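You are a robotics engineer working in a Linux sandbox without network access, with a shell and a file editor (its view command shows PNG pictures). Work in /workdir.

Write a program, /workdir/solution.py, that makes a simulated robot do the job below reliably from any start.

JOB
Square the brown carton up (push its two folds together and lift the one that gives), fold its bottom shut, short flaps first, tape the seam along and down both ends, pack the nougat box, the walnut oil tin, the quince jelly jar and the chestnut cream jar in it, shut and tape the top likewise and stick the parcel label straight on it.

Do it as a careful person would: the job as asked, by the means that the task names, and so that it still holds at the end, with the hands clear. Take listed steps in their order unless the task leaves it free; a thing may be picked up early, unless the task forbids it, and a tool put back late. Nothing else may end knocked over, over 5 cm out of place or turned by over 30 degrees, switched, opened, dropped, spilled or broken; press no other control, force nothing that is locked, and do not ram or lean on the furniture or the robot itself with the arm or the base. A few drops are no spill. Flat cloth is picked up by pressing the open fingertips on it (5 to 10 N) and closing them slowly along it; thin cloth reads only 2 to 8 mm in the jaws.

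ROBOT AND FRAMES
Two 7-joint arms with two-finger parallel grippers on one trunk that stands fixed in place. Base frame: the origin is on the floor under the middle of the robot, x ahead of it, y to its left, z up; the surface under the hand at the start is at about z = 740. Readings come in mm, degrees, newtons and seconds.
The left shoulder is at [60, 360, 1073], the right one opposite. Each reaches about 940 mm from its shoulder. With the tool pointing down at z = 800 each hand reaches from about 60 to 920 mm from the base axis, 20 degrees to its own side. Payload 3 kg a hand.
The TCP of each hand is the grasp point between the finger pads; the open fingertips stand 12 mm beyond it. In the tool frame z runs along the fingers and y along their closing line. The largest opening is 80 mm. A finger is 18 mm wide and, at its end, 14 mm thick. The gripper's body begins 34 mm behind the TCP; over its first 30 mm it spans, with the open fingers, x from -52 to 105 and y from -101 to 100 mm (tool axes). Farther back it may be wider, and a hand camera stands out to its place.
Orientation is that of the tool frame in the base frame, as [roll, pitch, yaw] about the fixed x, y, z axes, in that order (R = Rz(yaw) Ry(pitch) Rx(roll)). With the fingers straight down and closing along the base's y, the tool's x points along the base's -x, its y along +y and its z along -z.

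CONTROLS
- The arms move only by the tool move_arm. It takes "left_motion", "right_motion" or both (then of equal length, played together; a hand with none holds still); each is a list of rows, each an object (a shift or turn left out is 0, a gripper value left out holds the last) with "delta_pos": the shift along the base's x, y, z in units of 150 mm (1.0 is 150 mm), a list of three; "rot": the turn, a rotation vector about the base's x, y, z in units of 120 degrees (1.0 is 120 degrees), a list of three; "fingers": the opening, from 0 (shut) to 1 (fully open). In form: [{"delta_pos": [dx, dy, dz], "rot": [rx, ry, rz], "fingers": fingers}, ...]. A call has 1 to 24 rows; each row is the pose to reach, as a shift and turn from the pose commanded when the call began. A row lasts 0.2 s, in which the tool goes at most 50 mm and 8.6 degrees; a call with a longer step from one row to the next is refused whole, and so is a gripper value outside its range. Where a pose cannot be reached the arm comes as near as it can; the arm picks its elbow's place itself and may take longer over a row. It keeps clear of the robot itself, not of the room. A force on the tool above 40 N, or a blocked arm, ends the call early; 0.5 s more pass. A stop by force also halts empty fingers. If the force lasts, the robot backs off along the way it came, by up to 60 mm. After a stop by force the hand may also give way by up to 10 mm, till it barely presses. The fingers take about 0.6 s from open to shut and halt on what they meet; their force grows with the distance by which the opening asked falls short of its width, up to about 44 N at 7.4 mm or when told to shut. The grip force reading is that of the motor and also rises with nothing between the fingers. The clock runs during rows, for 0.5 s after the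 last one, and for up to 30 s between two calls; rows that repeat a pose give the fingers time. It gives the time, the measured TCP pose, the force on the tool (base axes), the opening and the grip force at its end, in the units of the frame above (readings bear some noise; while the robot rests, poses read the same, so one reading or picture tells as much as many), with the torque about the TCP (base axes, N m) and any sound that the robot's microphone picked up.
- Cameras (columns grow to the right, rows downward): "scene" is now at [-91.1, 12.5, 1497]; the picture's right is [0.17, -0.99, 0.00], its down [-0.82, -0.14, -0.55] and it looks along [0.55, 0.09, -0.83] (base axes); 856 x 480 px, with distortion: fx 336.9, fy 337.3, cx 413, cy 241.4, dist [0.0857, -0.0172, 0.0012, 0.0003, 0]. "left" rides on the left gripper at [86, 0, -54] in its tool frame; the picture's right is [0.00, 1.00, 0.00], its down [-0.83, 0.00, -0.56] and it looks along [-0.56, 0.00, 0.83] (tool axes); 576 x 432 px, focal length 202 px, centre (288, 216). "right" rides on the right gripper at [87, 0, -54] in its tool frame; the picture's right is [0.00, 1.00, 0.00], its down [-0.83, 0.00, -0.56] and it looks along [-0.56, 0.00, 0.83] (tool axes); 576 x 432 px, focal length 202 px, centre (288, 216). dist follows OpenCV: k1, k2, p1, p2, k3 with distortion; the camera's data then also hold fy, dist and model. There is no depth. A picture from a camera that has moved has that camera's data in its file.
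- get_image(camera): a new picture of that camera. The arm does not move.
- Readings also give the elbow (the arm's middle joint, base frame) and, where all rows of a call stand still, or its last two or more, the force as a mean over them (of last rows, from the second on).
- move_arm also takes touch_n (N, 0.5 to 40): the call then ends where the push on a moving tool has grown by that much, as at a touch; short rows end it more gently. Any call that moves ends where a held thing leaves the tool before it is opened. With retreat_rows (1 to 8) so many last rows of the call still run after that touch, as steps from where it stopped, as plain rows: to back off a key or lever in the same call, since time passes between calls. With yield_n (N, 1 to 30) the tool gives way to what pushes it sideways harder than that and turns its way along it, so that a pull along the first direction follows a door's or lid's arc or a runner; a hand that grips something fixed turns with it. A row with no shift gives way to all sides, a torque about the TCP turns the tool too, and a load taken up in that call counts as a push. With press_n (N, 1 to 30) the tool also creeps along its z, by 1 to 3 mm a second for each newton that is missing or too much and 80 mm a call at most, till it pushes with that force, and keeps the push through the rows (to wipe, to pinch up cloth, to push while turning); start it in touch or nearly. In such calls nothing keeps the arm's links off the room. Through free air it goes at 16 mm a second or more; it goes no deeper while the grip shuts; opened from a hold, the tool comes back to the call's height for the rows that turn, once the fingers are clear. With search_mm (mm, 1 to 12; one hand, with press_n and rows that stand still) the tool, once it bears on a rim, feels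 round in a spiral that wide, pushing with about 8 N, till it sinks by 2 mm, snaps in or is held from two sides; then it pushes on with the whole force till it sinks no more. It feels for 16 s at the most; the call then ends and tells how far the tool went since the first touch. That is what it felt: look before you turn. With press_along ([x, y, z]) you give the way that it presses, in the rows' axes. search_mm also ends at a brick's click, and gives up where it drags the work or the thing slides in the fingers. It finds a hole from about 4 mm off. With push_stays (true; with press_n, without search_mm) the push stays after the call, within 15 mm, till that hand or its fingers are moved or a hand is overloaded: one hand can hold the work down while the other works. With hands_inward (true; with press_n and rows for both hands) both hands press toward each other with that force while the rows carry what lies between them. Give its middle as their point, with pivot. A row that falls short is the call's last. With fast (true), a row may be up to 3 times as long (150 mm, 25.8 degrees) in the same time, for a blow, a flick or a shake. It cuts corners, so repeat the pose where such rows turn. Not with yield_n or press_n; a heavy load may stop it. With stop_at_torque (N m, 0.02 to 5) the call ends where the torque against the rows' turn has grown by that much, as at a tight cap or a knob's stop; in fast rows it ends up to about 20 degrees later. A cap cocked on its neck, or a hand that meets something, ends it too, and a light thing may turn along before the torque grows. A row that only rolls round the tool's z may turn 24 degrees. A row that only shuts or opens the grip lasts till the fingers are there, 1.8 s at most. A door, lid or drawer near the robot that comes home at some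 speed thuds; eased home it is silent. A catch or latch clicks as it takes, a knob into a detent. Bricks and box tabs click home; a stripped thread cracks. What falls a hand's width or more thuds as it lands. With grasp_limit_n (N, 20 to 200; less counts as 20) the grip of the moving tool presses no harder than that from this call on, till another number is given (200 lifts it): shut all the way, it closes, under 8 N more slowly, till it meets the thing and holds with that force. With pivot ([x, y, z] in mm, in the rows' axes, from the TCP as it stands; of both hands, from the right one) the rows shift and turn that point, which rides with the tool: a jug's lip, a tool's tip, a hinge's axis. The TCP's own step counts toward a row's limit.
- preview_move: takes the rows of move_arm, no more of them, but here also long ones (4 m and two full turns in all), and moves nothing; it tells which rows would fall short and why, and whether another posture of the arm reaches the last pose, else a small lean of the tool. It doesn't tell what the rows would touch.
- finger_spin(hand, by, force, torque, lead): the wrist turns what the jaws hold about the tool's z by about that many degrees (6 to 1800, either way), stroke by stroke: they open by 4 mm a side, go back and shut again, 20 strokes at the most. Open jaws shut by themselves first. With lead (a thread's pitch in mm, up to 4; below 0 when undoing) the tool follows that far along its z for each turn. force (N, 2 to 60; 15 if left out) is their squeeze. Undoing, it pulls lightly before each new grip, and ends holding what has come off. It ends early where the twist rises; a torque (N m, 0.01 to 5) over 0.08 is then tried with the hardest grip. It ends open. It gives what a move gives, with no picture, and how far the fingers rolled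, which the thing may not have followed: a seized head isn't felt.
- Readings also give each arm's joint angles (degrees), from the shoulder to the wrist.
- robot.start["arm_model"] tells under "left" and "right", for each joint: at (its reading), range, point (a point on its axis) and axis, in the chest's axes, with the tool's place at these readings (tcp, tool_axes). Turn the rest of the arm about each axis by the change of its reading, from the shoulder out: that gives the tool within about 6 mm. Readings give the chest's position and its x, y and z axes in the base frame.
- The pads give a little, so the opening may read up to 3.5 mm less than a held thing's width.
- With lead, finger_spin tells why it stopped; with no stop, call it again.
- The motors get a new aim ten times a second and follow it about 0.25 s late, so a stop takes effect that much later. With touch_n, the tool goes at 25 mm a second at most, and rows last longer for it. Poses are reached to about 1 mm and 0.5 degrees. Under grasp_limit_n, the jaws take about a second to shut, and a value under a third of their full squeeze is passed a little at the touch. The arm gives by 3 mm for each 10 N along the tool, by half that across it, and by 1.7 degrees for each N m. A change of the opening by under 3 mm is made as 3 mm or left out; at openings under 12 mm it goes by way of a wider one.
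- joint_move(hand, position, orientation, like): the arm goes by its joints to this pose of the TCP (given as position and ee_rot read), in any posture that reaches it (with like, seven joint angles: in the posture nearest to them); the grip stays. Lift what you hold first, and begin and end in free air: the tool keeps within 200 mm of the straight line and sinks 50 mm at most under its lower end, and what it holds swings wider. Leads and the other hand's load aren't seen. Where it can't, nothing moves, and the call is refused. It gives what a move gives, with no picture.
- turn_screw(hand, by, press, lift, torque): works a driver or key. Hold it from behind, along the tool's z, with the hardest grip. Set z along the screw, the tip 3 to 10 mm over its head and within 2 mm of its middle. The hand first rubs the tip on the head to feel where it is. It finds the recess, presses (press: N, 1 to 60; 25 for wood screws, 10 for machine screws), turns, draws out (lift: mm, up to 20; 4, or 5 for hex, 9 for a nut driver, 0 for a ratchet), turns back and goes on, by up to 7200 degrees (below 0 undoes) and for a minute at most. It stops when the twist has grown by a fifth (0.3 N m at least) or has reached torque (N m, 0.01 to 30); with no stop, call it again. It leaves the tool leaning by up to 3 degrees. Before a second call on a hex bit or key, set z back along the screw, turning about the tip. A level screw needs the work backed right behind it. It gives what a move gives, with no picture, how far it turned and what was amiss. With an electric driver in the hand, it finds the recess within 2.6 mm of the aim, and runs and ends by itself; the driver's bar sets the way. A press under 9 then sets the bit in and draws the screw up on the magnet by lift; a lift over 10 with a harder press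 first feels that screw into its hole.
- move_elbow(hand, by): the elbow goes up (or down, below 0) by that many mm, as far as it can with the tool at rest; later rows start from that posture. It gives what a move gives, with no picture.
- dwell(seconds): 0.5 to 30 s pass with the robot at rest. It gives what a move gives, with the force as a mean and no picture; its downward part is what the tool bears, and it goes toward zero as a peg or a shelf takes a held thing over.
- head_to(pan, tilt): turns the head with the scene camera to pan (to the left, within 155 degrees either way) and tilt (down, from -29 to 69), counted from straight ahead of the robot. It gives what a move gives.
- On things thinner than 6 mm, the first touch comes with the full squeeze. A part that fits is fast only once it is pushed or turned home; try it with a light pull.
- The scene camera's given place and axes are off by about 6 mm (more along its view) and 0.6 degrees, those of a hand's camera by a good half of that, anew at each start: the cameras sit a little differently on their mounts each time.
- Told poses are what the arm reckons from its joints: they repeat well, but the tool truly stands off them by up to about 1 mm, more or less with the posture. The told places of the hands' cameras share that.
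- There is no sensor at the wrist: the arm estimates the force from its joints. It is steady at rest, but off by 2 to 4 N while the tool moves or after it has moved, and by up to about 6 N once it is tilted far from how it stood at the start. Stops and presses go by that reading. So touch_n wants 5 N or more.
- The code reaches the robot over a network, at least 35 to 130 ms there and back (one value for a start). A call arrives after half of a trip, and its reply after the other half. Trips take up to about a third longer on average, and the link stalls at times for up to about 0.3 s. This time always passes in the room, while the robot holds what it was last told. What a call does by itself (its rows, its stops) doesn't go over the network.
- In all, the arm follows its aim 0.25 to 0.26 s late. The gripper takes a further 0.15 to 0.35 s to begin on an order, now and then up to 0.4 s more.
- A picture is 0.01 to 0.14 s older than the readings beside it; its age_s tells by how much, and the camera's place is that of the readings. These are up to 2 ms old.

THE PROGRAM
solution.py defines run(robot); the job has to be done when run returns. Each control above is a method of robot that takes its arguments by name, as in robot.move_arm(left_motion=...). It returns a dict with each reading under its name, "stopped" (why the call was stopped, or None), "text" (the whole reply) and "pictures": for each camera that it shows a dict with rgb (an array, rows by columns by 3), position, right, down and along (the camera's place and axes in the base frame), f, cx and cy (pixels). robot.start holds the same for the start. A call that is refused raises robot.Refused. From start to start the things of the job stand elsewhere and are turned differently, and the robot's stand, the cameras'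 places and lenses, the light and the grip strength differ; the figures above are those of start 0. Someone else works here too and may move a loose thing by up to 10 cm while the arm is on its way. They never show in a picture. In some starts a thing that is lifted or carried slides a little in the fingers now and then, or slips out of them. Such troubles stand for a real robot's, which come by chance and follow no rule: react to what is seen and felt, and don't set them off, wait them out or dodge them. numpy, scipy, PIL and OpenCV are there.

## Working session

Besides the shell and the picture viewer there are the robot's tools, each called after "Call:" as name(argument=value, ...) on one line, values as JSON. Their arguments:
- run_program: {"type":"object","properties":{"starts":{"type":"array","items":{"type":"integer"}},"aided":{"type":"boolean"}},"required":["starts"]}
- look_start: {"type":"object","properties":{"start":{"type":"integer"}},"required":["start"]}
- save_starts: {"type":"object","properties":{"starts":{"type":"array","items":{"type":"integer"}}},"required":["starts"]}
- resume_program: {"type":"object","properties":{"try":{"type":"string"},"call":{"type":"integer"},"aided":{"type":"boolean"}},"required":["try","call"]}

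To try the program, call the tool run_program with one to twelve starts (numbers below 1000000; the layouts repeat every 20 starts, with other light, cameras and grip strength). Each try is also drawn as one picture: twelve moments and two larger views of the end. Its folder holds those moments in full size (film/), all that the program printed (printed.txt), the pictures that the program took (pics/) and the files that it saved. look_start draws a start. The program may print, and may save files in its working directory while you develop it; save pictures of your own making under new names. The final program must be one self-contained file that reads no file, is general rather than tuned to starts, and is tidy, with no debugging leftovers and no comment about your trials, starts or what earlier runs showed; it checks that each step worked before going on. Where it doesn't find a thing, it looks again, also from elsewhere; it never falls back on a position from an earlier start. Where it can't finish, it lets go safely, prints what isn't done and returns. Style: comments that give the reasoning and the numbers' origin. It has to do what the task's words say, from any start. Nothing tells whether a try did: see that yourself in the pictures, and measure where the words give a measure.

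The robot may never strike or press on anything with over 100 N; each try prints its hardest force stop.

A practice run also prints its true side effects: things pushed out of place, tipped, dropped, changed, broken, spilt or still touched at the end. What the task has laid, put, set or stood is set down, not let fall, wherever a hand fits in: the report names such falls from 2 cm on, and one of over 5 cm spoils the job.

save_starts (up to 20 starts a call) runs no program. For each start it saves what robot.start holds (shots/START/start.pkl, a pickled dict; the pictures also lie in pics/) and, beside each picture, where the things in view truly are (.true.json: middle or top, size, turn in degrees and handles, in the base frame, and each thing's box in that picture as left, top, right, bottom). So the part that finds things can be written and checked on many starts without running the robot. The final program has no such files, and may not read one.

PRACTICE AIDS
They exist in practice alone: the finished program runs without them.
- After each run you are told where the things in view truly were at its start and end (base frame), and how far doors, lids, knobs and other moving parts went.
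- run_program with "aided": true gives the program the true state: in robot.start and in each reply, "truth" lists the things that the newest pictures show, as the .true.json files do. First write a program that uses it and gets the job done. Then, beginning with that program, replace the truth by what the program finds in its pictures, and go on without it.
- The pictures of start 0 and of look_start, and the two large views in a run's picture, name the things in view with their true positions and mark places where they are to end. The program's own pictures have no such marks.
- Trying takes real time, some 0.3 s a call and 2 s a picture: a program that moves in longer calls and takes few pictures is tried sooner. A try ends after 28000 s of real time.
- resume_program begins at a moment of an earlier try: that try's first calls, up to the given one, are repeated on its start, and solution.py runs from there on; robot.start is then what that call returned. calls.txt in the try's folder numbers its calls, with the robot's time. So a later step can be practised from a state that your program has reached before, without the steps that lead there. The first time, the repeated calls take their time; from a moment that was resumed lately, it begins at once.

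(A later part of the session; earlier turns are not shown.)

```bash
cd /workdir && sed -n 1,400p src/d_job.py
```

```text
# --------------------------------------------------------------------------------------------------------- job

# Grips on the tape gun, as the hand's pose in the gun's axes. Both take the handle's front end, near the weight.
CARRY_GRIP = vec(-35, -17, 32), frame(-Z, -X)
WORK_GRIP = vec(-35, -17, 32), turn(Y, -25) @ frame(-Z, X)
ROLLER = vec(141.5, -49.5, 29)                              # the middle of its roller, whose radius is 12

# How each good is packed: its place (along u, v and up), the camera's side there, the hand's lean from that side,
# how far from the middle and how deep the fingers take it, and the force. The hand (202 by 157 mm) only fits
# into the carton, or over its rim, in these ways. The short flaps make the floor 4 mm higher at the ends.
Packing = namedtuple('Packing', 'slot camera lean offset depth newtons')
PACKING = {
    NOUGAT: Packing(vec(0, -30, 5), Y, 12, 22, 14, 25),
    TIN: Packing(vec(0, 46.5, 5), Y, 15, 0, 32, 200),
    QUINCE: Packing(vec(-57, 0, 6), X, 0, 0, 12, 200),
    CHESTNUT: Packing(vec(57, 0, 6), -X, 0, 0, 12, 200),
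}
CIRCLE = np.vstack([drum(0, 0, 140, [0]), drum(0, 0, 210, [120])])  # the room in which the carton and the fingers turn
FOOTING = drum(0, 0, 105, [0])                              # this much of it has to be table
EDGE = (-9, 0, 12)                                          # the fingertips' edge away from the camera


def swings(a, b):
    """Ways from one pose to another with the wrist turning either way round."""
    middle = between(a, b, 0.5)
    return [[a, middle, b], [a, (middle[0], turn(Z, 180) @ middle[1]), b]]


def load_points(block, grip):
    """The hand and what it holds, in tool axes."""
    return np.vstack([hand_points(30), (block.points(30) - grip[0]) @ grip[1]])


class Job:
    def __init__(self, robot):
        self.rig = Rig(robot)
        self.eyes, self.things = Eyes(self.rig), self.rig.things
        self.carton = self.station = self.gun_home = None
        self.expected, self.attempt, self.packed = [], 0, set()

    # ------------------------------------------------------------------------------------------ ways of working

    def achieve(self, what, done, action, tries=3):
        """Acts on the carton and looks at it until it is as it should be."""
        for self.attempt in range(tries):
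            if done(self.carton):
                return
            self.expected = []                              # the action says how it may leave the carton
            note('ACT', what, action.__name__, '#%d' % self.rig.robot.n)
            try:
                action(self.carton)
            except Trouble as trouble:
                print(f'While trying to {what}: {trouble}')
                note('TROUBLE', what, trouble)
                self.back_off()
            self.carton = self.eyes.carton(*self.expected, self.carton)
            tr(self.rig)
        if not done(self.carton):
            raise Trouble(f'could not {what}')

    def back_off(self):
        """Lets go and draws the hands back along their fingers, then up."""
        rig = self.rig
        for hand in HANDS:
            if rig.aim[hand][0][2] < CLEAR - 5:
                with suppress(Trouble):
                    rig.grip(hand, min(80, rig.width(hand) + 12))
                    rig.slide(hand, -40 * rig.aim[hand][1][:, 2], step=10)
        for hand in HANDS:
            with suppress(Trouble):
                rig.rise(hand)

    def best(self, options, enough=10):
        """The first option (hand, a number, way) that the arm follows with ease, else the easiest."""
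        eases = []
        for option in options:
            eases.append((self.rig.ease(**{option[0]: option[2]}), option))
            if eases[-1][0] >= enough:
                break
        ease, option = max(eases, key=lambda pair: pair[0], default=(0, None))
        note('  best', len(eases), round(ease))
        if ease <= 0:
            raise Trouble('neither arm finds a way')
        return option

    def free_place(self, wish, cloud, footing, but=None, also=()):
        """The place near a wish at which a cloud of points is clear of all things and others are on the table.

        The arms' reach is wide but shallow, so it rather gives way sideways.
        """
        spots = Plan(level(wish), (300, 400), 10).points.reshape(-1, 3)
        spots = spots[self.eyes.table.distance(spots[:, None] + footing).max(1) < 0]
        blocks = [thing for name, thing in self.things.items() if name != but] + list(also)
        for spot in spots[np.argsort(np.linalg.norm((spots - level(wish)) * (3, 1, 0), axis=1))]:
            if all(block.distance(cloud + spot).min() > 8 for block in blocks):
                return spot
        return None

    def take(self, name, choose, newtons=200):
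        """Grips a thing. choose gives (hand, opening, way) for it; the way begins with the grip."""
        rig, eyes = self.rig, self.eyes
        for _ in range(4):
            before = self.things[name]
            hand, opening, way = choose(before)
            over = shifted(way[0], Z * 70)
            rig.prepare(fingers=opening, **{hand: [over] + way})
            rig.move(**{hand: over})
            if not eyes.spot(name, [eyes.view(hand)], before.foot):       # someone may have moved it meanwhile
                eyes.find(name, eyes.overview(before.foot))
                continue
            thing = self.things[name]
            twist = wrap(thing.yaw - before.yaw, 360 if name == GUN else 180) * (len(KINDS[name].yaws) > 1)
            if distance(thing.foot, before.foot) < 7 and abs(twist) < 7:
                grip = thing.foot + turn(Z, twist) @ (way[0][0] - before.foot), turn(Z, twist) @ way[0][1]
                rig.move(step=15, **{hand: [shifted(grip, Z * 50), grip]})
                if rig.grip(hand, 0, newtons) < 15:
                    raise Trouble(f'the fingers missed the {name}')
                note('  took', name, rig.width(hand), rig.force(hand).round())
                return hand, opening, [grip] + way[1:]
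        raise Trouble(f'the {name} is not where it seemed to be')

    # ------------------------------------------------------------------------------------------------ making room

    def survey(self):
        """Finds everything, chooses the carton's station and takes the gun and the flat carton where they belong."""
        self.carton = self.eyes.survey()
        self.gun_home = self.things[GUN]
        # Round the station: the flat carton with a hand at either fold, and the circle in which the carton turns.
        bench = Block((-15, -70, 125), (280, 660, 250))
        cloud = np.vstack([bench.points(25), CIRCLE])
        self.station = self.free_place(vec(500, -180), cloud, FOOTING, but=GUN)
        if self.station is None:
            raise Trouble('there is no room on the table')
        note('station', self.station, 'table', self.eyes.table.foot)
        self.move_gun(self.gun_stands())
        with suppress(Trouble):                             # the rest can be done from a slightly different place
            self.achieve('drag the flat carton', lambda c: distance(c.foot, self.flat_foot()) < 20
                         and abs(c.yaw + 90) < 5, self.drag)

    def flat_foot(self):
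        """The carton opens to the left, and gains 27 mm as it is stood up."""
        return self.station - X * 27 - Y * HALF_SHORT

    def gun_stands(self):
        """Places for the gun beside the station; with its head towards the robot it is the easiest to work with."""
        bench = Block(self.rolling_place(), (330, 660, 300))
        wish = bench.centre - X * 40 - Y * 450
        for yaw in (195, 170, 220, 45, 70, 20):
            cloud = KINDS[GUN].body.points(25) @ turn(Z, yaw).T
            foot = self.free_place(wish, cloud, cloud * 0.9, but=GUN, also=[bench])
            if foot is not None and self.rig.ease(right=[compose((foot, turn(Z, yaw)), WORK_GRIP)]) > 8:
                yield foot, yaw

    def move_gun(self, stands):
        """Carries the gun, level and low, to the first of these places (foot, yaw) that it can be taken to."""
        rig, body, stands = self.rig, KINDS[GUN].body, list(stands)

        def options(gun):
            for lift in (70, 200):
                for foot, yaw in stands:
                    start, end = (compose((p, turn(Z, a)), CARRY_GRIP) for p, a in ((gun.foot, gun.yaw), (foot, yaw)))
                    for way in swings(shifted(start, Z * lift), shifted(end, Z * lift)):
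                        if rig.room(way, load_points(body, CARRY_GRIP), GUN, [self.carton.block()]) > 15:
                            yield 'right', 60, [start] + way + [end]

        for _ in range(4):
            gun = self.things[GUN]
            if any(distance(gun.foot, foot) < 20 and abs(wrap(gun.yaw - yaw)) < 10 for foot, yaw in stands):
                return
            try:
                way = self.take(GUN, lambda gun: self.best(options(gun)))[2]
                rig.move(right=way[1], step=12)
                rig.move(right=way[2:-1], step=25, swing=6)
                self.set_gun_down(way[-1], CARRY_GRIP)
            except Trouble as trouble:
                print(f'While moving the tape gun: {trouble}')
                note('TROUBLE gun', trouble)
                self.rescue_gun(CARRY_GRIP)
            self.eyes.find(GUN, [self.eyes.view('right'), self.eyes.view('scene')])
        raise Trouble('could not move the tape gun')

    def set_gun_down(self, pose, grip):
        """Lowers the gun till the table bears it, whichever way it hangs, and lets go."""
        rig = self.rig
        rig.move(right=shifted(pose, Z * 25), step=20)
        rig.move(right=shifted(pose, Z), step=5)
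        foot, axes = compose(pose, inverse(grip))
        self.things[GUN] = KINDS[GUN].body.put(foot, bearing(axes[:, 0]))
        rig.grip('right', 60)
        rig.slide('right', Z * 70, step=20)
        rig.rise('right')

    def rescue_gun(self, grip):
        """After a mishap: if the gun is still in the hand, it goes back where it was taken from."""
        rig, gun = self.rig, self.things[GUN]
        if 15 < rig.width('right') < 30:
            pose = compose((gun.foot, turn(Z, gun.yaw)), grip)
            with suppress(Trouble):
                if distance(rig.aim['right'][0], pose[0]) > 10:
                    rig.prepare(loaded=True, right=[pose])
                self.set_gun_down(pose, grip)
        self.back_off()

    def drag(self, flat):
        """Two spread fingertips press on the flat carton and take it along; it turns late, when clear of things."""
        rig, goal = self.rig, flat.but(foot=self.flat_foot(), yaw=-90)
        self.expected = [goal]
        way = [place(flat.foot + s * (goal.foot - flat.foot) + Z * 18, leaning(-heading(flat.yaw + 90 + s * s * (
            goal.yaw - flat.yaw)))) for s in np.linspace(0, 1, 7)]
        rig.prepare(fingers=80, right=way)
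        rig.move(right=shifted(way[0], Z * 30))
        rig.move(right=way[0], step=10)
        down = rig.feel('right', -Z, 9, 18) or 18
        rig.move(right=[shifted(pose, -Z * down) for pose in way[1:]], step=10, swing=3)
        rig.slide('right', Z * 30, step=15)

    # --------------------------------------------------------------------------------------------- squaring up

    def square_up(self):
        def open_up(carton):
            (self.prise if carton.skew < 8 else self.crank)(carton)

        self.achieve('square the carton up', lambda c: c.skew > 65, open_up, tries=6)
        self.achieve('stand the carton up', lambda c: not c.lying, self.stand_up)

    @staticmethod
    def left_stop(carton, lean, push):
        """The left fingers' side against the left fold; they lean away as the wall there rises."""
        fold = level(carton.wall('front')[0] - carton.u * HALF_LONG)
        return place(fold + carton.u * push + Z * (1 + 18 * sind(lean)), leaning(-carton.u, -carton.u, lean), EDGE)

    def prise(self, carton):
        """Pushes the folds together and lifts the right one along its arc, which leaves the carton ajar."""
        rig, u = self.rig, carton.u
        self.expected = [carton.but(skew=13)]
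        hinge = carton.wall('front')[0] + u * HALF_LONG

        def poses(angles, push=None):
            ways = {'left': [], 'right': []}
            for a in angles:                                # 11 mm too far is 30 N, which starts the right fold
                k = push or np.interp(a, [6, 10, 14, 20, 30, 45], [11 + self.attempt / 2, 8, 5, 3, 1, 0])
                fold = hinge + 150 * (u * cosd(a) + Z * sind(a)) + CARD * (u * sind(a) - Z * cosd(a))
                ways['left'].append(self.left_stop(carton, np.interp(a, [30, 70], [0, 27]), k))
                ways['right'].append(place(fold - u * k, leaning(u, u, -3), (-9, 0, np.interp(a, [2, 6], [8.5, 6]))))
            return ways

        beside, arc = poses([2], -15), poses([2, 6, 10, 14, 20, 30, 40, 50, 58])
        rig.prepare(fingers=0, **{hand: beside[hand] + arc[hand] for hand in HANDS})
        rig.move(**{hand: shifted(beside[hand][0], Z * 40) for hand in HANDS})
        rig.move(step=12, **beside)
        rig.move(step=3, **poses([2]))
        note('  pushed', rig.force('left').round(), rig.force('right').round())
        rig.move(step=4, swing=3, **arc)
        tr(rig, 'top')
        rig.move(step=6, swing=3, **poses([50, 40, 30, 20, 12], -1))     # eased back, or it would jump
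        rig.move(step=15, left=shifted(rig.aim['left'], Z * 30 - u * 10), right=shifted(rig.aim['right'], Z * 30 + u * 20))

    def crank(self, carton):
        """Takes the raised fold between the open fingers and swings it well past upright, as it springs back."""
        rig, u = self.rig, carton.u
        front = carton.wall('front')[0]
        self.expected = [carton.but(skew=a, foot=front + u * HALF_SHORT * cosd(a)) for a in (77, 45, 13)]

        def notch(a, gap=None):
            """One finger lies outside the fold, the other so far above the upper wall (below 0 it presses)."""
            gap = np.interp(a, [68, 80, 95, 130], [1, -7, -5, -2.5]) if gap is None else gap
            lean = np.interp(a, [10, 30, 110, 150], [20, 25, 25, 10])
            out, up = 150 * cosd(a), 150 * sind(a)
            z = up + CARD + gap - 45 * sind(lean)
            corners = [(out + CARD * sind(a), up - CARD * cosd(a)), (out, up + CARD)]
            touches = [x - (height - z) * sind(lean) / cosd(lean) for x, height in corners if height > z]
            if a > 30 and z < corners[0][1]:
                touches.append(out + ((z - up) * cosd(a) + CARD) / sind(a))
            R = leaning(-carton.v, u, lean)
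            return place(front + u * (HALF_LONG + max(touches)) + Z * z, R, (0, 22.5 * np.sign(R[:, 1] @ u), 12))

        first = max(10, min(carton.skew - 3, 60))
        start, stop = shifted(notch(first), u * 4), self.left_stop(carton, 27, -1)
        rise, over = [notch(a) for a in np.linspace(first, 80, 15)], [notch(a) for a in np.linspace(82, 131, 20)]
        rig.prepare(right=[start] + rise + over, left=[stop] * 36)
        rig.grip('right', 45)
        rig.grip('left', 0)
        rig.move(left=shifted(stop, Z * 40 - u * 12), right=shifted(start, Z * 50))
        rig.move(left=shifted(stop, -u * 12), right=start, step=6)
        rig.move(left=stop, step=4)
        rig.move(right=rise, step=4, swing=3)
        tr(rig, 'at 80')
        rig.slide('left', -u * 10, step=1.5)                # from here on the right finger pins the carton down
        rig.rise('left')
        rig.move(right=over, step=4)
        tr(rig, 'at 131')
        rig.move(right=[notch(a, -3.5) for a in np.linspace(129, 80, 22)], step=5)
        rig.move(right=[notch(80, 4)] + [notch(a, 4) for a in range(78, 65, -2)], step=1.5)
        rig.slide('right', u * 20 + Z * 80, step=8)

    def stand_up(self, carton):
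        """A hand pinches a near short flap and tips the carton over its far edge, drawing it closer."""
        rig, u, v = self.rig, carton.u, carton.v
        self.expected = [carton.but(lying=False, foot=carton.foot + v * 27)]
        along, edge = carton.wall('left')[1], carton.foot + v * 127

        def option(hand, pitch, camera):
            p = carton.middle + u * (111.7 if hand == 'right' else -111.7) - v * 110 + along * (15 if pitch < 30 else 5)
            R = frame(v * cosd(pitch) - along * sind(pitch), along * camera)
            return hand, 30, [(p - 45 * R[:, 2], R)] + [
                (edge + turn(u, -a) @ (p - edge) + Z * (0 < a < 90) - v * 205 * a / 90, turn(u, -a) @ R)
                for a in np.linspace(0, 90, 19)]

        rig.park(*HANDS)
        hand, opening, way = self.best(option(hand, pitch, camera) for hand in HANDS
                                       for pitch, camera in ((22, 1), (42, 1), (22, -1)))
        rig.prepare(fingers=opening, **{hand: way})
        rig.move(**{hand: way[0]})
        rig.move(step=10, **{hand: way[1]})
        rig.grip(hand, 0)
        rig.move(swing=4, **{hand: way[2:]})
        rig.grip(hand, opening)
        rig.slide(hand, -50 * way[-1][1][:, 2], step=10)

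    # -------------------------------------------------------------------------------------------------- folding

    def fold(self):
        """Shuts the upper flaps, short ones first. Left alone, they spring back to about 55 and 40 degrees."""
        def long_ones_in(c):
            return min(c.flap('front'), c.flap('back')) > 25

        self.achieve('fold the short flaps', lambda c: long_ones_in(c) or min(c.flap('left'), c.flap('right')) > 42,
                     self.fold_short)
        self.achieve('fold the long flaps', long_ones_in, self.fold_long)

    def fold_short(self, carton):
        """The fingertips press on a flap's free edge and take it along its arc, past level."""
        rig, R = self.rig, leaning(-carton.v, carton.v, 20)
        self.expected = [carton.but(skew=90, flaps=np.where([0, 1, 0, 1], 56, carton.flaps))]
        arcs = [[place(carton.on_flap(side, a, 76) - 3 * carton.wall(side)[2], R, EDGE)
                 for a in np.linspace(carton.flap(side), 110, 23)] for side in ('right', 'left') if carton.flap(side) < 48]
        high = carton.middle[2] + 210
        rig.park('left')
        rig.prepare(fingers=0, right=sum(arcs, []))
        for arc in arcs:
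            rig.move(right=[at_height(arc[0], high), shifted(arc[0], Z * 20)])
            rig.move(right=shifted(arc[0], Z * 6), step=5)
            down = (rig.feel('right', -Z, 5, 13) or 9) - 6
            note('  edge', down)
            arc = [shifted(pose, -Z * down * max(0, 1 - k / 8)) for k, pose in enumerate(arc)]
            rig.move(right=arc[1:], step=4)
            rig.move(right=arc[:9:-1] + [at_height(arc[10], high)], step=12)
            tr(rig, 'short')

    def fold_long(self, carton):
        """The open right hand holds both short flaps down till the front flap covers them; then the back one."""
        rig, u, v = self.rig, carton.u, carton.v
        self.expected = [carton.but(flaps=[42, 86, 42, 86])]
        R = leaning(-v, v, 20)
        rolled = turn(v, -14) @ R                           # one short flap after the other, so that they don't meet

        def on_left_flap(angle):
            return place(carton.on_flap('left', angle, 76, 0) + Z * CARD * sind(angle) + v * 2 - u * 9, rolled,
                         (-9, 54 * np.sign(rolled[:, 1] @ -u), 12))

        def sweep(side, end, aside):
            """Fingers that lean out over a corner wedge the flap's edge inward, then press it down."""
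            out = carton.wall(side)[2]
            R = leaning(unit(out + u * end), unit(out + u * end), 33)
            spot = tip(R, 0, -out - 2 * Z)
            way = [place(carton.on_flap(side, a, 74) + u * end * 88, R, spot * (0, 1, 1))
                   for a in np.linspace(min(carton.flap(side), 30) - 5, 45, 8)]
            way += [place(carton.on_flap(side, a, np.interp(a, [55, 90], [67, 60])) + u * end * 88, R, spot)
                    for a in (55, 65, 75, 85, 90)]
            return [shifted(way[0], u * end * aside + Z * 60), shifted(way[0], Z * 20 + out * 10)] + way + [
                shifted(way[-1], -Z * 2)]

        hold = [on_left_flap(a) for a in (54, 62, 70)] + [place(carton.middle + v * 2 + Z * 50.5, R, EDGE)]
        front, back = sweep('front', -1, 200), sweep('back', 1, 50)
        rig.park('left')
        rig.prepare(fingers=80, right=hold)
        rig.move(right=shifted(hold[0], Z * 25))
        rig.move(right=hold, step=5, swing=3)
        tr(rig, 'held')
        rig.prepare(fingers=0, left=front[:11])
        rig.move(left=front[:2])
        rig.move(left=front[2:11], step=5)
        rig.slide('right', Z * 100 + v * 30, step=15)
        rig.move(left=front[11:], step=4)
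        rig.slide('right', u * 150 + Z * 50)
        rig.prepare(fingers=0, right=back)
        rig.move(right=back[:2])
        rig.move(right=back[2:], step=5)
        tr(rig, 'shut')
        rig.move(left=front[:8:-1], right=back[:8:-1], step=8)
        rig.move(left=[shifted(front[9], Z * 40), front[0]], right=[shifted(back[9], Z * 40), back[0]])

    # --------------------------------------------------------------------------------------------------- taping

    def shift(self, carton, foot, yaw):
        """Turns the standing carton between the open hands, which also move it across the walls that they touch."""
        rig, turns = self.rig, round(wrap(yaw + 60, 720) / 180)
        self.expected = [carton.but(foot=foot, yaw=yaw - 180 * turns, flaps=np.roll(carton.flaps, 2 * turns))]
        while True:
```

```bash
cd /workdir && sed -n 400,800p src/d_job.py
```

```text
        while True:
            # The left hand is at ease on walls that face between 70 and 160 degrees: a half turn takes three strokes.
            facing = [(wrap(carton.yaw + 90 * k), half) for k, half in enumerate((113.5, 78.5) * 2)]
            by, normal, half = max(((np.clip(a + yaw - carton.yaw, 70, 160) - a, a, half) for a, half in facing
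                                    if 65 < a < 165), key=lambda stroke: stroke[0] * np.sign(yaw - carton.yaw))
            way = (foot - carton.foot) @ heading(normal + by / 2) * heading(normal + by / 2)
            ways = {}
            for hand, start in (('left', normal), ('right', normal + 180)):
                def at(share, gap):
                    out = heading(start + by * share)       # over a shut top the far camera keeps off the leaflet
                    R = leaning(-out if hand == 'right' and min(carton.flaps) > 75 else out, out, 10)
                    return place(carton.top - Z * 32 + way * share + out * (half + gap), R, tip(R, 0, -out))

                ways[hand] = ([shifted(at(0, 20), Z * 80), at(0, 20)] + [at(s, -1.5) for s in np.linspace(0, 1, 7)]
                              + [at(1, 14), shifted(at(1, 14), Z * 80)])
            rig.prepare(fingers=80, **ways)
            for first, last, step in ((0, 1, 45), (1, 2, 20), (2, 3, 4), (3, 9, 10), (9, 11, 20)):
                rig.move(step=step, swing=4, **{hand: poses[first:last] for hand, poses in ways.items()})
            carton = carton.but(foot=carton.foot + way, yaw=carton.yaw + by)
            if abs(carton.yaw - yaw) < 1:
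                return

    @staticmethod
    def roller_at(carton, grip, out, up, tilt=35):
        """The hand that holds the roller so far right of the seam's middle and above it, the gun tilted back."""
        axes = turn(carton.v, tilt) @ np.column_stack([-Z, carton.u, -carton.v])
        return compose(place(carton.top + carton.u * out + Z * up, axes, ROLLER), grip)

    def strip_way(self, carton, grip=WORK_GRIP):
        spots = (220, 120), (150, -47), (126, -47), (126, 12), (110, 12, 15), (-25, 12, 15), (-15, 130, 15)
        return [self.roller_at(carton, grip, *spot) for spot in spots]

    def tape(self):
        """Two strips that overlap in the middle; each runs up an end wall and along the seam."""
        def taped(carton, end):
            return min(self.eyes.tape_share(carton, end)) > 0.7

        # The right arm, so near its own shoulder, needs the seam turned a little to the left.
        also = [self.gun_home] if self.carton.shut_below else []
        foot = self.free_place(vec(self.carton.foot[0], -170), CIRCLE, FOOTING * 0.9, also=also)
        foot = self.carton.foot if foot is None else foot
        ways = [(yaw, self.strip_way(self.carton.but(foot=level((self.carton.foot[0], foot[1])), yaw=yaw)))
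                for yaw in (-60, -50, -70, -40)]
        self.rig.park('left')
        yaw = self.best(('right', yaw, way) for yaw, way in ways
                        if self.rig.room(way, load_points(KINDS[GUN].body, WORK_GRIP), GUN) > 0)[1]
        note('tape at', foot, yaw)

        def go_on(carton):
            if taped(carton, 1):
                self.shift(carton, foot, yaw - 180)
            elif abs(carton.yaw - yaw) > 6:
                self.shift(carton, foot, yaw)
            else:
                self.lay_strip(carton)

        self.achieve('tape the seam', lambda c: taped(c, 1) and taped(c, -1), go_on, tries=8)

    def hold_shut(self, carton):
        """The open left hand presses both long flaps down at the left end, one after the other."""
        rig, u, v = self.rig, carton.u, carton.v
        R, spot = leaning(u, -u, 25), carton.top - u * 80
        rolled = turn(u, 14) @ R
        way = [place(spot + v * (78 - 76 * sind(a) + CARD * cosd(a)) + Z * (76 * cosd(a) + up), rolled,
                     (-9, 40 * np.sign(rolled[:, 1] @ v), 12)) for a, up in ((28, 21), (28, -16), (46, -12))]
        way += [place(spot + Z * 25, R, EDGE), place(spot, R, EDGE)]
        rig.prepare(fingers=80, left=way)
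        rig.move(left=way[0])
        rig.move(left=way[1:], step=5, swing=3)
        rig.slide('left', -Z * 7, step=2)                   # the arm gives: this is about 12 N
        tr(rig, 'hold')

    def lay_strip(self, carton):
        rig, u = self.rig, carton.u
        self.expected = [carton.but(flaps=[90] * 4)]
        rig.park('right')
        self.hold_shut(carton)
        try:
            pick = self.take(GUN, lambda gun: ('right', 60, [compose((gun.foot, turn(Z, gun.yaw)), WORK_GRIP)]))[2][0]
            lying = self.eyes.gun_in_hand(WORK_GRIP)
            rig.slide('right', Z * 30, step=8)
            rig.move(right=at_height(pick, 1000), step=20)
            rig.prepare(loaded=True, right=self.strip_way(carton))
            rig.move(right=self.strip_way(carton)[0], step=25)
            grip = slipped(WORK_GRIP, self.eyes.gun_in_hand(WORK_GRIP) - lying)
            gun_truth(rig, grip)

            def at(*spot):
                return self.roller_at(carton, grip, *spot)

            # Tape is laid wherever the roller presses with 4 N or more, so both faces are found by touch.
            rig.move(right=at(150, -47), step=20)
            rig.move(right=at(132, -47), step=5)
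            wall = 132 - (rig.feel('right', -u, 5, 17) or 13) - 1
            note('  wall', wall)
            rig.move(right=at(wall, -4), step=4)
            rig.move(right=[at(132, -2), at(130, 20), at(108, 20, 15)], step=6)
            top = 20 - (rig.feel('right', -Z, 6, 17) or 13)
            note('  top', top)
            rig.move(right=at(-25, top, 15), step=5)
            gun_truth(rig, grip)
            rig.move(right=at(-15, 130, 15), step=15)       # the tape parts as the gun is lifted
            rig.move(right=at(300, 130), step=25)
            rig.slide('left', Z * 25, step=8)
            rig.rise('left')
            pose = compose(compose(pick, inverse(WORK_GRIP)), grip)
            rig.prepare(loaded=True, right=[pose])
            self.set_gun_down(pose, grip)
        except Trouble:
            self.rescue_gun(WORK_GRIP)
            raise

    # --------------------------------------------------------------------------------------------- turning over

    def turn_over(self):
        foot = self.rolling_place()

        def go_on(carton):
            if not carton.lying and (abs(carton.yaw + 90) > 8 or abs(carton.foot[1] - foot[1]) > 15):
                self.shift(carton, foot, -90)
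            else:
                self.roll(carton, foot[0])

        self.achieve('turn the carton over', lambda c: c.shut_below and not c.lying, go_on, tries=7)

    def rolling_place(self):
        """The hands lie low and wide as they turn the carton over, so that needs more room than the station has."""
        carton = Carton((0, 0), -90, lying=True)
        way = self.rolling_way(carton, carton.but(lying=False, shut_below=True), 'left', 45)
        cloud = np.vstack([hand_points(80) @ R.T + p - carton.foot for p, R in way[::2]])
        foot = self.free_place(self.station, np.vstack([cloud[::3] + Y * 12, CIRCLE]), FOOTING, but=GUN)
        return self.station if foot is None else foot

    @staticmethod
    def rolling_way(carton, after, hand, ahead):
        """A finger's back presses on an end wall; at 48 degrees the hand's body clears the carton."""
        u, out = carton.u, carton.u * (1 if hand == 'right' else -1)
        contact = (Z * 20 - carton.v * 25) * carton.lying   # off the middle, to keep the hands above the table
        was, will = carton.middle[2] - TABLE, after.middle[2] - TABLE + 2 * carton.lying

        def at(angle, squeeze, lift):
            R = turn(u, ahead - angle) @ leaning(-carton.v, out, 48)
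            middle = carton.foot + (after.foot - carton.foot) * angle / 90 + Z * (
                was * cosd(angle) + will * sind(angle) + lift)
            return place(middle + turn(u, -angle) @ contact + out * (113.5 - squeeze), R, tip(R, 80, -out))

        return ([at(0, -20, 0), at(0, -3, 0), at(0, 5, 0)] + [at(a, 5, 5) for a in range(0, 91, 10)]
                + [at(90, 5, 0), at(90, -20, 0)])

    def roll(self, carton, x):
        """Squeezes the end walls between both hands and rolls the top away by a quarter turn, ending at this x."""
        rig = self.rig
        after = carton.but(foot=(x, carton.foot[1]), lying=not carton.lying, shut_below=True, flaps=[0] * 4)
        self.expected = [after]
        ways = {hand: self.best(((hand, ahead, self.rolling_way(carton, after, hand, ahead)) for ahead in aheads), 5)[2]
                for hand, aheads in (('left', (45, 35, 25, 55)), ('right', (30, 20, 40, 50)))}
        rig.prepare(fingers=80, **ways)
        for first, last, step in ((0, 1, 45), (1, 2, 8), (2, 4, 2), (4, 13, 12), (13, 14, 3), (14, 15, 6)):
            rig.move(step=step, swing=5, **{hand: poses[first:last] for hand, poses in ways.items()})

    # -------------------------------------------------------------------------------------------------- packing

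    def set_long_flaps(self, low, high, outward):
        """Brings the long flaps between two angles. They spring back by 20 degrees, or by half of a wide bend."""
        def wrong(carton):
            return [side for side in ('back', 'front') if not low < carton.flap(side) < high]

        def plan(carton, hand):
            """The other hand's hold on a short flap, and this hand's ways along the long ones."""
            end, ways = carton.u * (1 if hand == 'right' else -1), []
            R = leaning(end, end, 15)
            for side in wrong(carton):
                out, angle = carton.wall(side)[2], carton.flap(side)
                if angle >= high:                           # the fingertips push on its inner face
                    way = [place(carton.on_flap(side, a, 58, 0) + end * 50 + Z * 2, R, tip(R, 0, out - Z))
                           for a in np.linspace(angle + 16, outward, 12)]
                else:                                       # the fingers' back pushes on its free edge
                    way = [place(carton.on_flap(side, a) + end * 50 - Z * 14, R, tip(R, 0, -out - Z))
                           for a in np.linspace(angle, 8, 8)]
                    way.insert(0, shifted(way[0], out * 14))
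                ways.append([at_height(way[0], 1000), shifted(way[0], Z * 50)] + way)
            hold = carton.middle - end * 111.7 + Z * 113, leaning(-carton.v, -carton.v, 20 * (hand == 'right'))
            return hold, ways

        def bend(carton):
            rig = self.rig
            self.expected = [carton.but(flaps=np.where([1, 0, 1, 0], outward / 2 + 1, carton.flaps))]
            rig.park(*HANDS)
            hand = self.best(((hand, 0, sum(plan(carton, hand)[1], [])) for hand in HANDS[::-1]), 6)[0]
            holder, (hold, ways) = HANDS[hand == 'left'], plan(carton, hand)
            aside = shifted(ways[0][0], (carton.middle - hold[0]) * (1, 1, 0) * 1.5)
            rig.prepare(fingers=30, **{holder: [hold]})
            rig.move(**{holder: shifted(hold, Z * 40)})
            rig.move(step=10, **{holder: hold})
            rig.grip(holder, 0)
            rig.slide(holder, -Z * 4, step=2)               # pressed down, the carton stays in place
            rig.prepare(fingers=0, **{hand: [aside] + sum(ways, [])})
            for way in ways:
                rig.move(**{hand: way[:2]})
                rig.move(step=15, **{hand: way[2]})
                rig.move(step=8, **{hand: way[3:]})
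                tr(rig, 'bent')
                rig.move(step=15, **{hand: way[-2::-1]})
            rig.move(**{hand: aside})
            rig.move(step=2, **{holder: hold})
            rig.grip(holder, 30)

        self.achieve('bend the long flaps', lambda c: not wrong(c), bend)

    def pack(self):
        self.set_long_flaps(-90, -35, outward=-100)         # spread, so that the hand's body gets down to the rim
        for name in GOODS:
            self.achieve(f'pack the {name}', lambda c: name in self.packed, lambda c: self.stow(c, name), tries=6)
        self.set_long_flaps(-32, 1, outward=-30)            # long flaps that lean in would jam the short ones

    def grips(self, carton, name, thing):
        """Grips on a good that leave room for the hand, roomiest first, as (opening, pose)."""
        packing, size = PACKING[name], 2 * KINDS[name].body.half
        turns = {NOUGAT: (0, 180), TIN: (0, 180, 90, 270)}.get(name, range(0, 360, 30))
        found = []
        for angle in turns:
            along = heading(thing.yaw + angle)
            pose = (thing.foot + along * packing.offset + Z * (size[2] - packing.depth + 12),
                    leaning(along, -along, packing.lean))
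            for slack in (22, 12):
                opening = size[int(angle % 180 == 0)] + slack
                room = self.rig.room([shifted(pose, Z * 200), pose], hand_points(opening), name, [carton.block()])
                if room > 2:
                    found.append((min(room, 8) + slack / 2 - 4 * (name == TIN and angle % 180 > 0), opening, pose))
                    break
        return [grip[1:] for grip in sorted(found, key=lambda grip: -grip[0])]

    def stowing_ways(self, carton, name, thing):
        """Ways (hand, opening, poses) from a grip on a good to its place; it enters nearer the carton's middle."""
        packing, axes = PACKING[name], turn(Z, carton.yaw)
        camera = axes @ packing.camera
        for hand in HANDS:
            for opening, grip in self.grips(carton, name, thing)[:6]:
                end = (carton.foot + axes @ packing.slot + camera * packing.offset + Z * (grip[0][2] - TABLE),
                       leaning(camera, -camera, packing.lean))
                entry = shifted(end, -axes @ unit(level(packing.slot, 0)) * (2 if name == TIN else 7))
                for way in swings(at_height(grip, 1000), at_height(entry, 1000)):
                    if self.rig.room(way, hand_points(opening)) > 10:
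                        yield hand, opening, [grip] + way + [shifted(entry, Z * 110), shifted(entry, Z * 20), end]

    def stow(self, carton, name):
        rig, eyes = self.rig, self.eyes
        for good in GOODS:
            if good not in self.packed:
                eyes.find(good, eyes.views)
        rig.park(*HANDS)
        if not self.grips(carton, name, self.things[name]):
            return self.slide_clear(carton, name)
        ways = self.stowing_ways(carton, name, self.things[name])
        if not any(rig.ease(**{hand: way}) > 6 for hand, _, way in ways) and self.push_left(carton):
            return
        hand, opening, way = self.take(name, lambda thing: self.best(self.stowing_ways(carton, name, thing)),
                                       PACKING[name].newtons)
        width = rig.width(hand)
        try:
            rig.slide(hand, Z * 40, step=10)
            rig.move(step=30, **{hand: way[1:5]})
            rig.move(step=10, **{hand: way[5]})
            rig.move(step=4, **{hand: way[6]})
        except Trouble:
            if abs(rig.width(hand) - width) < 4:            # still in the hand: back to where it stood
                rig.move(step=25, **{hand: [at_height(rig.aim[hand], 1000), way[2], way[1], shifted(way[0], Z * 20)]})
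                rig.move(step=5, **{hand: way[0]})
            raise
        note('  stowed', rig.force(hand).round(), KNOWN.get(name, {}).get('foot_top_z'))
        if abs(rig.width(hand) - width) < 4:
            self.packed.add(name)
            del self.things[name]
        rig.grip(hand, width + 14)
        rig.move(step=15, **{hand: way[5:3:-1]})
        good_truth(rig, carton, name)

    def slide_clear(self, carton, name):
        """Shut fingertips on its top slide a hemmed-in good to the nearest place where the hand can take it."""
        rig, thing, body = self.rig, self.things[name], KINDS[name].body
        if name != NOUGAT:
            raise Trouble(f'there is no room to take the {name}')          # the tall ones would topple
        start = place(thing.foot + Z * (2 * body.half[2] + 5), leaning(-X))
        cloud = thing.points(15) - thing.foot
        moves = Plan(vec(0, 0, 0), (200, 200), 20).points.reshape(-1, 3)
        for by in moves[np.argsort(np.linalg.norm(moves, axis=1))]:
            way = [(thing.foot + unit(by + Z * 1e-6) * 3, np.eye(3)), (thing.foot + by, np.eye(3))]
            if (self.eyes.table.distance(way[1][0]) < -60 and rig.room(way, cloud, name, [carton.block()]) > 4
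                    and all(self.grips(carton, name, body.put(way[1][0] + off, thing.yaw))
                            for off in (X * 6, -X * 6, Y * 6, -Y * 6))):
                break
        else:
            raise Trouble(f'there is no room to take the {name}')
        ways = [[(start[0] + Z * 100, R), (start[0], R), (start[0] + by, R)]
                for R in (leaning(heading(a)) for a in (180, 135, 225, 90, 270))]
        hand, _, way = self.best((hand, 0, way) for hand in HANDS for way in ways
                                 if rig.room(way, hand_points(0), name, [carton.block()]) > 3)
        note('  slide', by)
        rig.prepare(fingers=0, **{hand: way})
        rig.move(**{hand: way[0]})
        rig.move(step=15, **{hand: way[1]})
        if rig.feel(hand, -Z, 6, 12):
            rig.slide(hand, by, step=8)
            self.things[name] = body.put(thing.foot + by, thing.yaw)
        rig.slide(hand, Z * 60, step=15)

    def push_left(self, carton):
        """Pushes the carton towards the goods, into the left hand's reach; False if there is no room for that."""
        rig, u = self.rig, carton.u
        cloud = carton.block().points(25)
        way = max([0] + [d for d in range(30, int(-100 - carton.foot[1]), 10)
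                         if all(thing.distance(cloud - u * s).min() > (10 if name == LEAFLET else 50)
                                for name, thing in self.things.items() for s in (d / 2, d))])
        if not way:
            return False
        note('  push', way)
        self.expected = [carton.but(foot=carton.foot - u * way)]
        touch = place(carton.foot + u * 113.5 + Z * 30, leaning(u, u, 35), EDGE)
        poses = [shifted(touch, u * out + Z * up) for out, up in ((85, 150), (25, 50), (10, 0), (-way, 0),
                                                                  (35 - way, 40), (115 - way, 150))]
        rig.prepare(fingers=80, right=poses)
        rig.move(right=poses[:3])
        rig.move(right=poses[3], step=12)
        rig.move(right=poses[4:])
        return True

    # ------------------------------------------------------------------------------------------------ labelling

    def label(self):
        def labelled(carton):
            shape = {'paper': [box((-45, 45), (-30, 30), carton.top[2] - TABLE + vec(0, 0.5))]}
            foot, yaw, score = search(self.eyes.views, shape, carton.foot, 90, carton.yaw + np.arange(-30, 31, 3))
            note('  label', turn(Z, -carton.yaw) @ (foot - carton.foot), yaw - carton.yaw, round(score, 2))
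            return score > 0.4

        self.achieve('stick the label on', labelled, self.stick_label)

    def stick_label(self, carton):
        """The left hand draws the label off the feeder and lays it along the front flap; the right one presses it."""
        rig, u = self.rig, carton.u
        rig.park('right')
        feeder = self.things[FEEDER]
        feeder = self.eyes.find(FEEDER, self.eyes.glance('left', level(feeder.foot - X * 70, 940), -X))
        into = heading(feeder.yaw + 90)
        pinch = place(feeder.foot + into * (LABEL_END + 16) + Z * (LABEL_HEIGHT + 6),
                      frame(into * cosd(35) - Z * sind(35), np.cross(into, Z)))
        draw = [shifted(pinch, Z * 10 - into * 50), pinch, shifted(pinch, Z * 36 - into * 90)]
        rig.prepare(fingers=50, left=draw)
        rig.move(left=draw[0])
        rig.move(left=pinch, step=8)
        rig.grip('left', 0)
        label_truth(rig, 'pinched')
        rig.move(left=draw[2], step=5)
        label_truth(rig, 'drawn')

        middle = carton.top - carton.v * 37                 # where the leaflet shows it

        def held(along, up):
            return place(middle + u * along + Z * up, frame(u * cosd(48) - Z * sind(48), -carton.v))

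        def dab(along):
            rig.move(right=place(middle + u * along + Z * 20, leaning(u, u, 25), (9, 0, 12)))
            rig.slide('right', -Z * 16, step=6)
            rig.feel('right', -Z, 8, 12)

        lay = [held(-13, 120), held(-13, 52), held(-17, 46), held(-21, 40)]
        rig.prepare(loaded=True, left=lay + [held(-68, 45)])
        rig.move(left=lay[0], step=25)
        rig.move(left=held(-13, 66), step=12)
        rig.move(left=lay[1:], step=4)
        label_truth(rig, 'laid')
        start = place(middle + u * 150 + Z * 100, leaning(u, u, 25))
        rig.prepare(fingers=14, right=[start, shifted(start, -u * 112 - Z * 100)])
        rig.move(right=start)
        dab(38)
        rig.grip('left', 16)
        rig.move(left=[held(-48, 40), held(-68, 45)], step=4)
        rig.move(left=held(-130, 80), step=15)
        rig.park('left')
        for along in (12, -14, -38):
            rig.slide('right', Z * 20, step=10)
            dab(along)
        rig.slide('right', Z * 40, step=10)
        label_truth(rig, 'dabbed')

    def tidy_up(self):
        self.back_off()
        if self.gun_home is not None:
            self.rig.park('left')
            self.move_gun([(self.gun_home.foot, self.gun_home.yaw)])
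        self.rig.park(*HANDS)

    def steps(self):
        return [('find everything and make room', self.survey), ('square the carton up', self.square_up),
                ('fold the bottom', self.fold), ('tape the bottom', self.tape), ('turn the carton over', self.turn_over),
                ('pack the goods', self.pack), ('fold the top', self.fold), ('tape the top', self.tape),
                ('stick the label on', self.label)]
```

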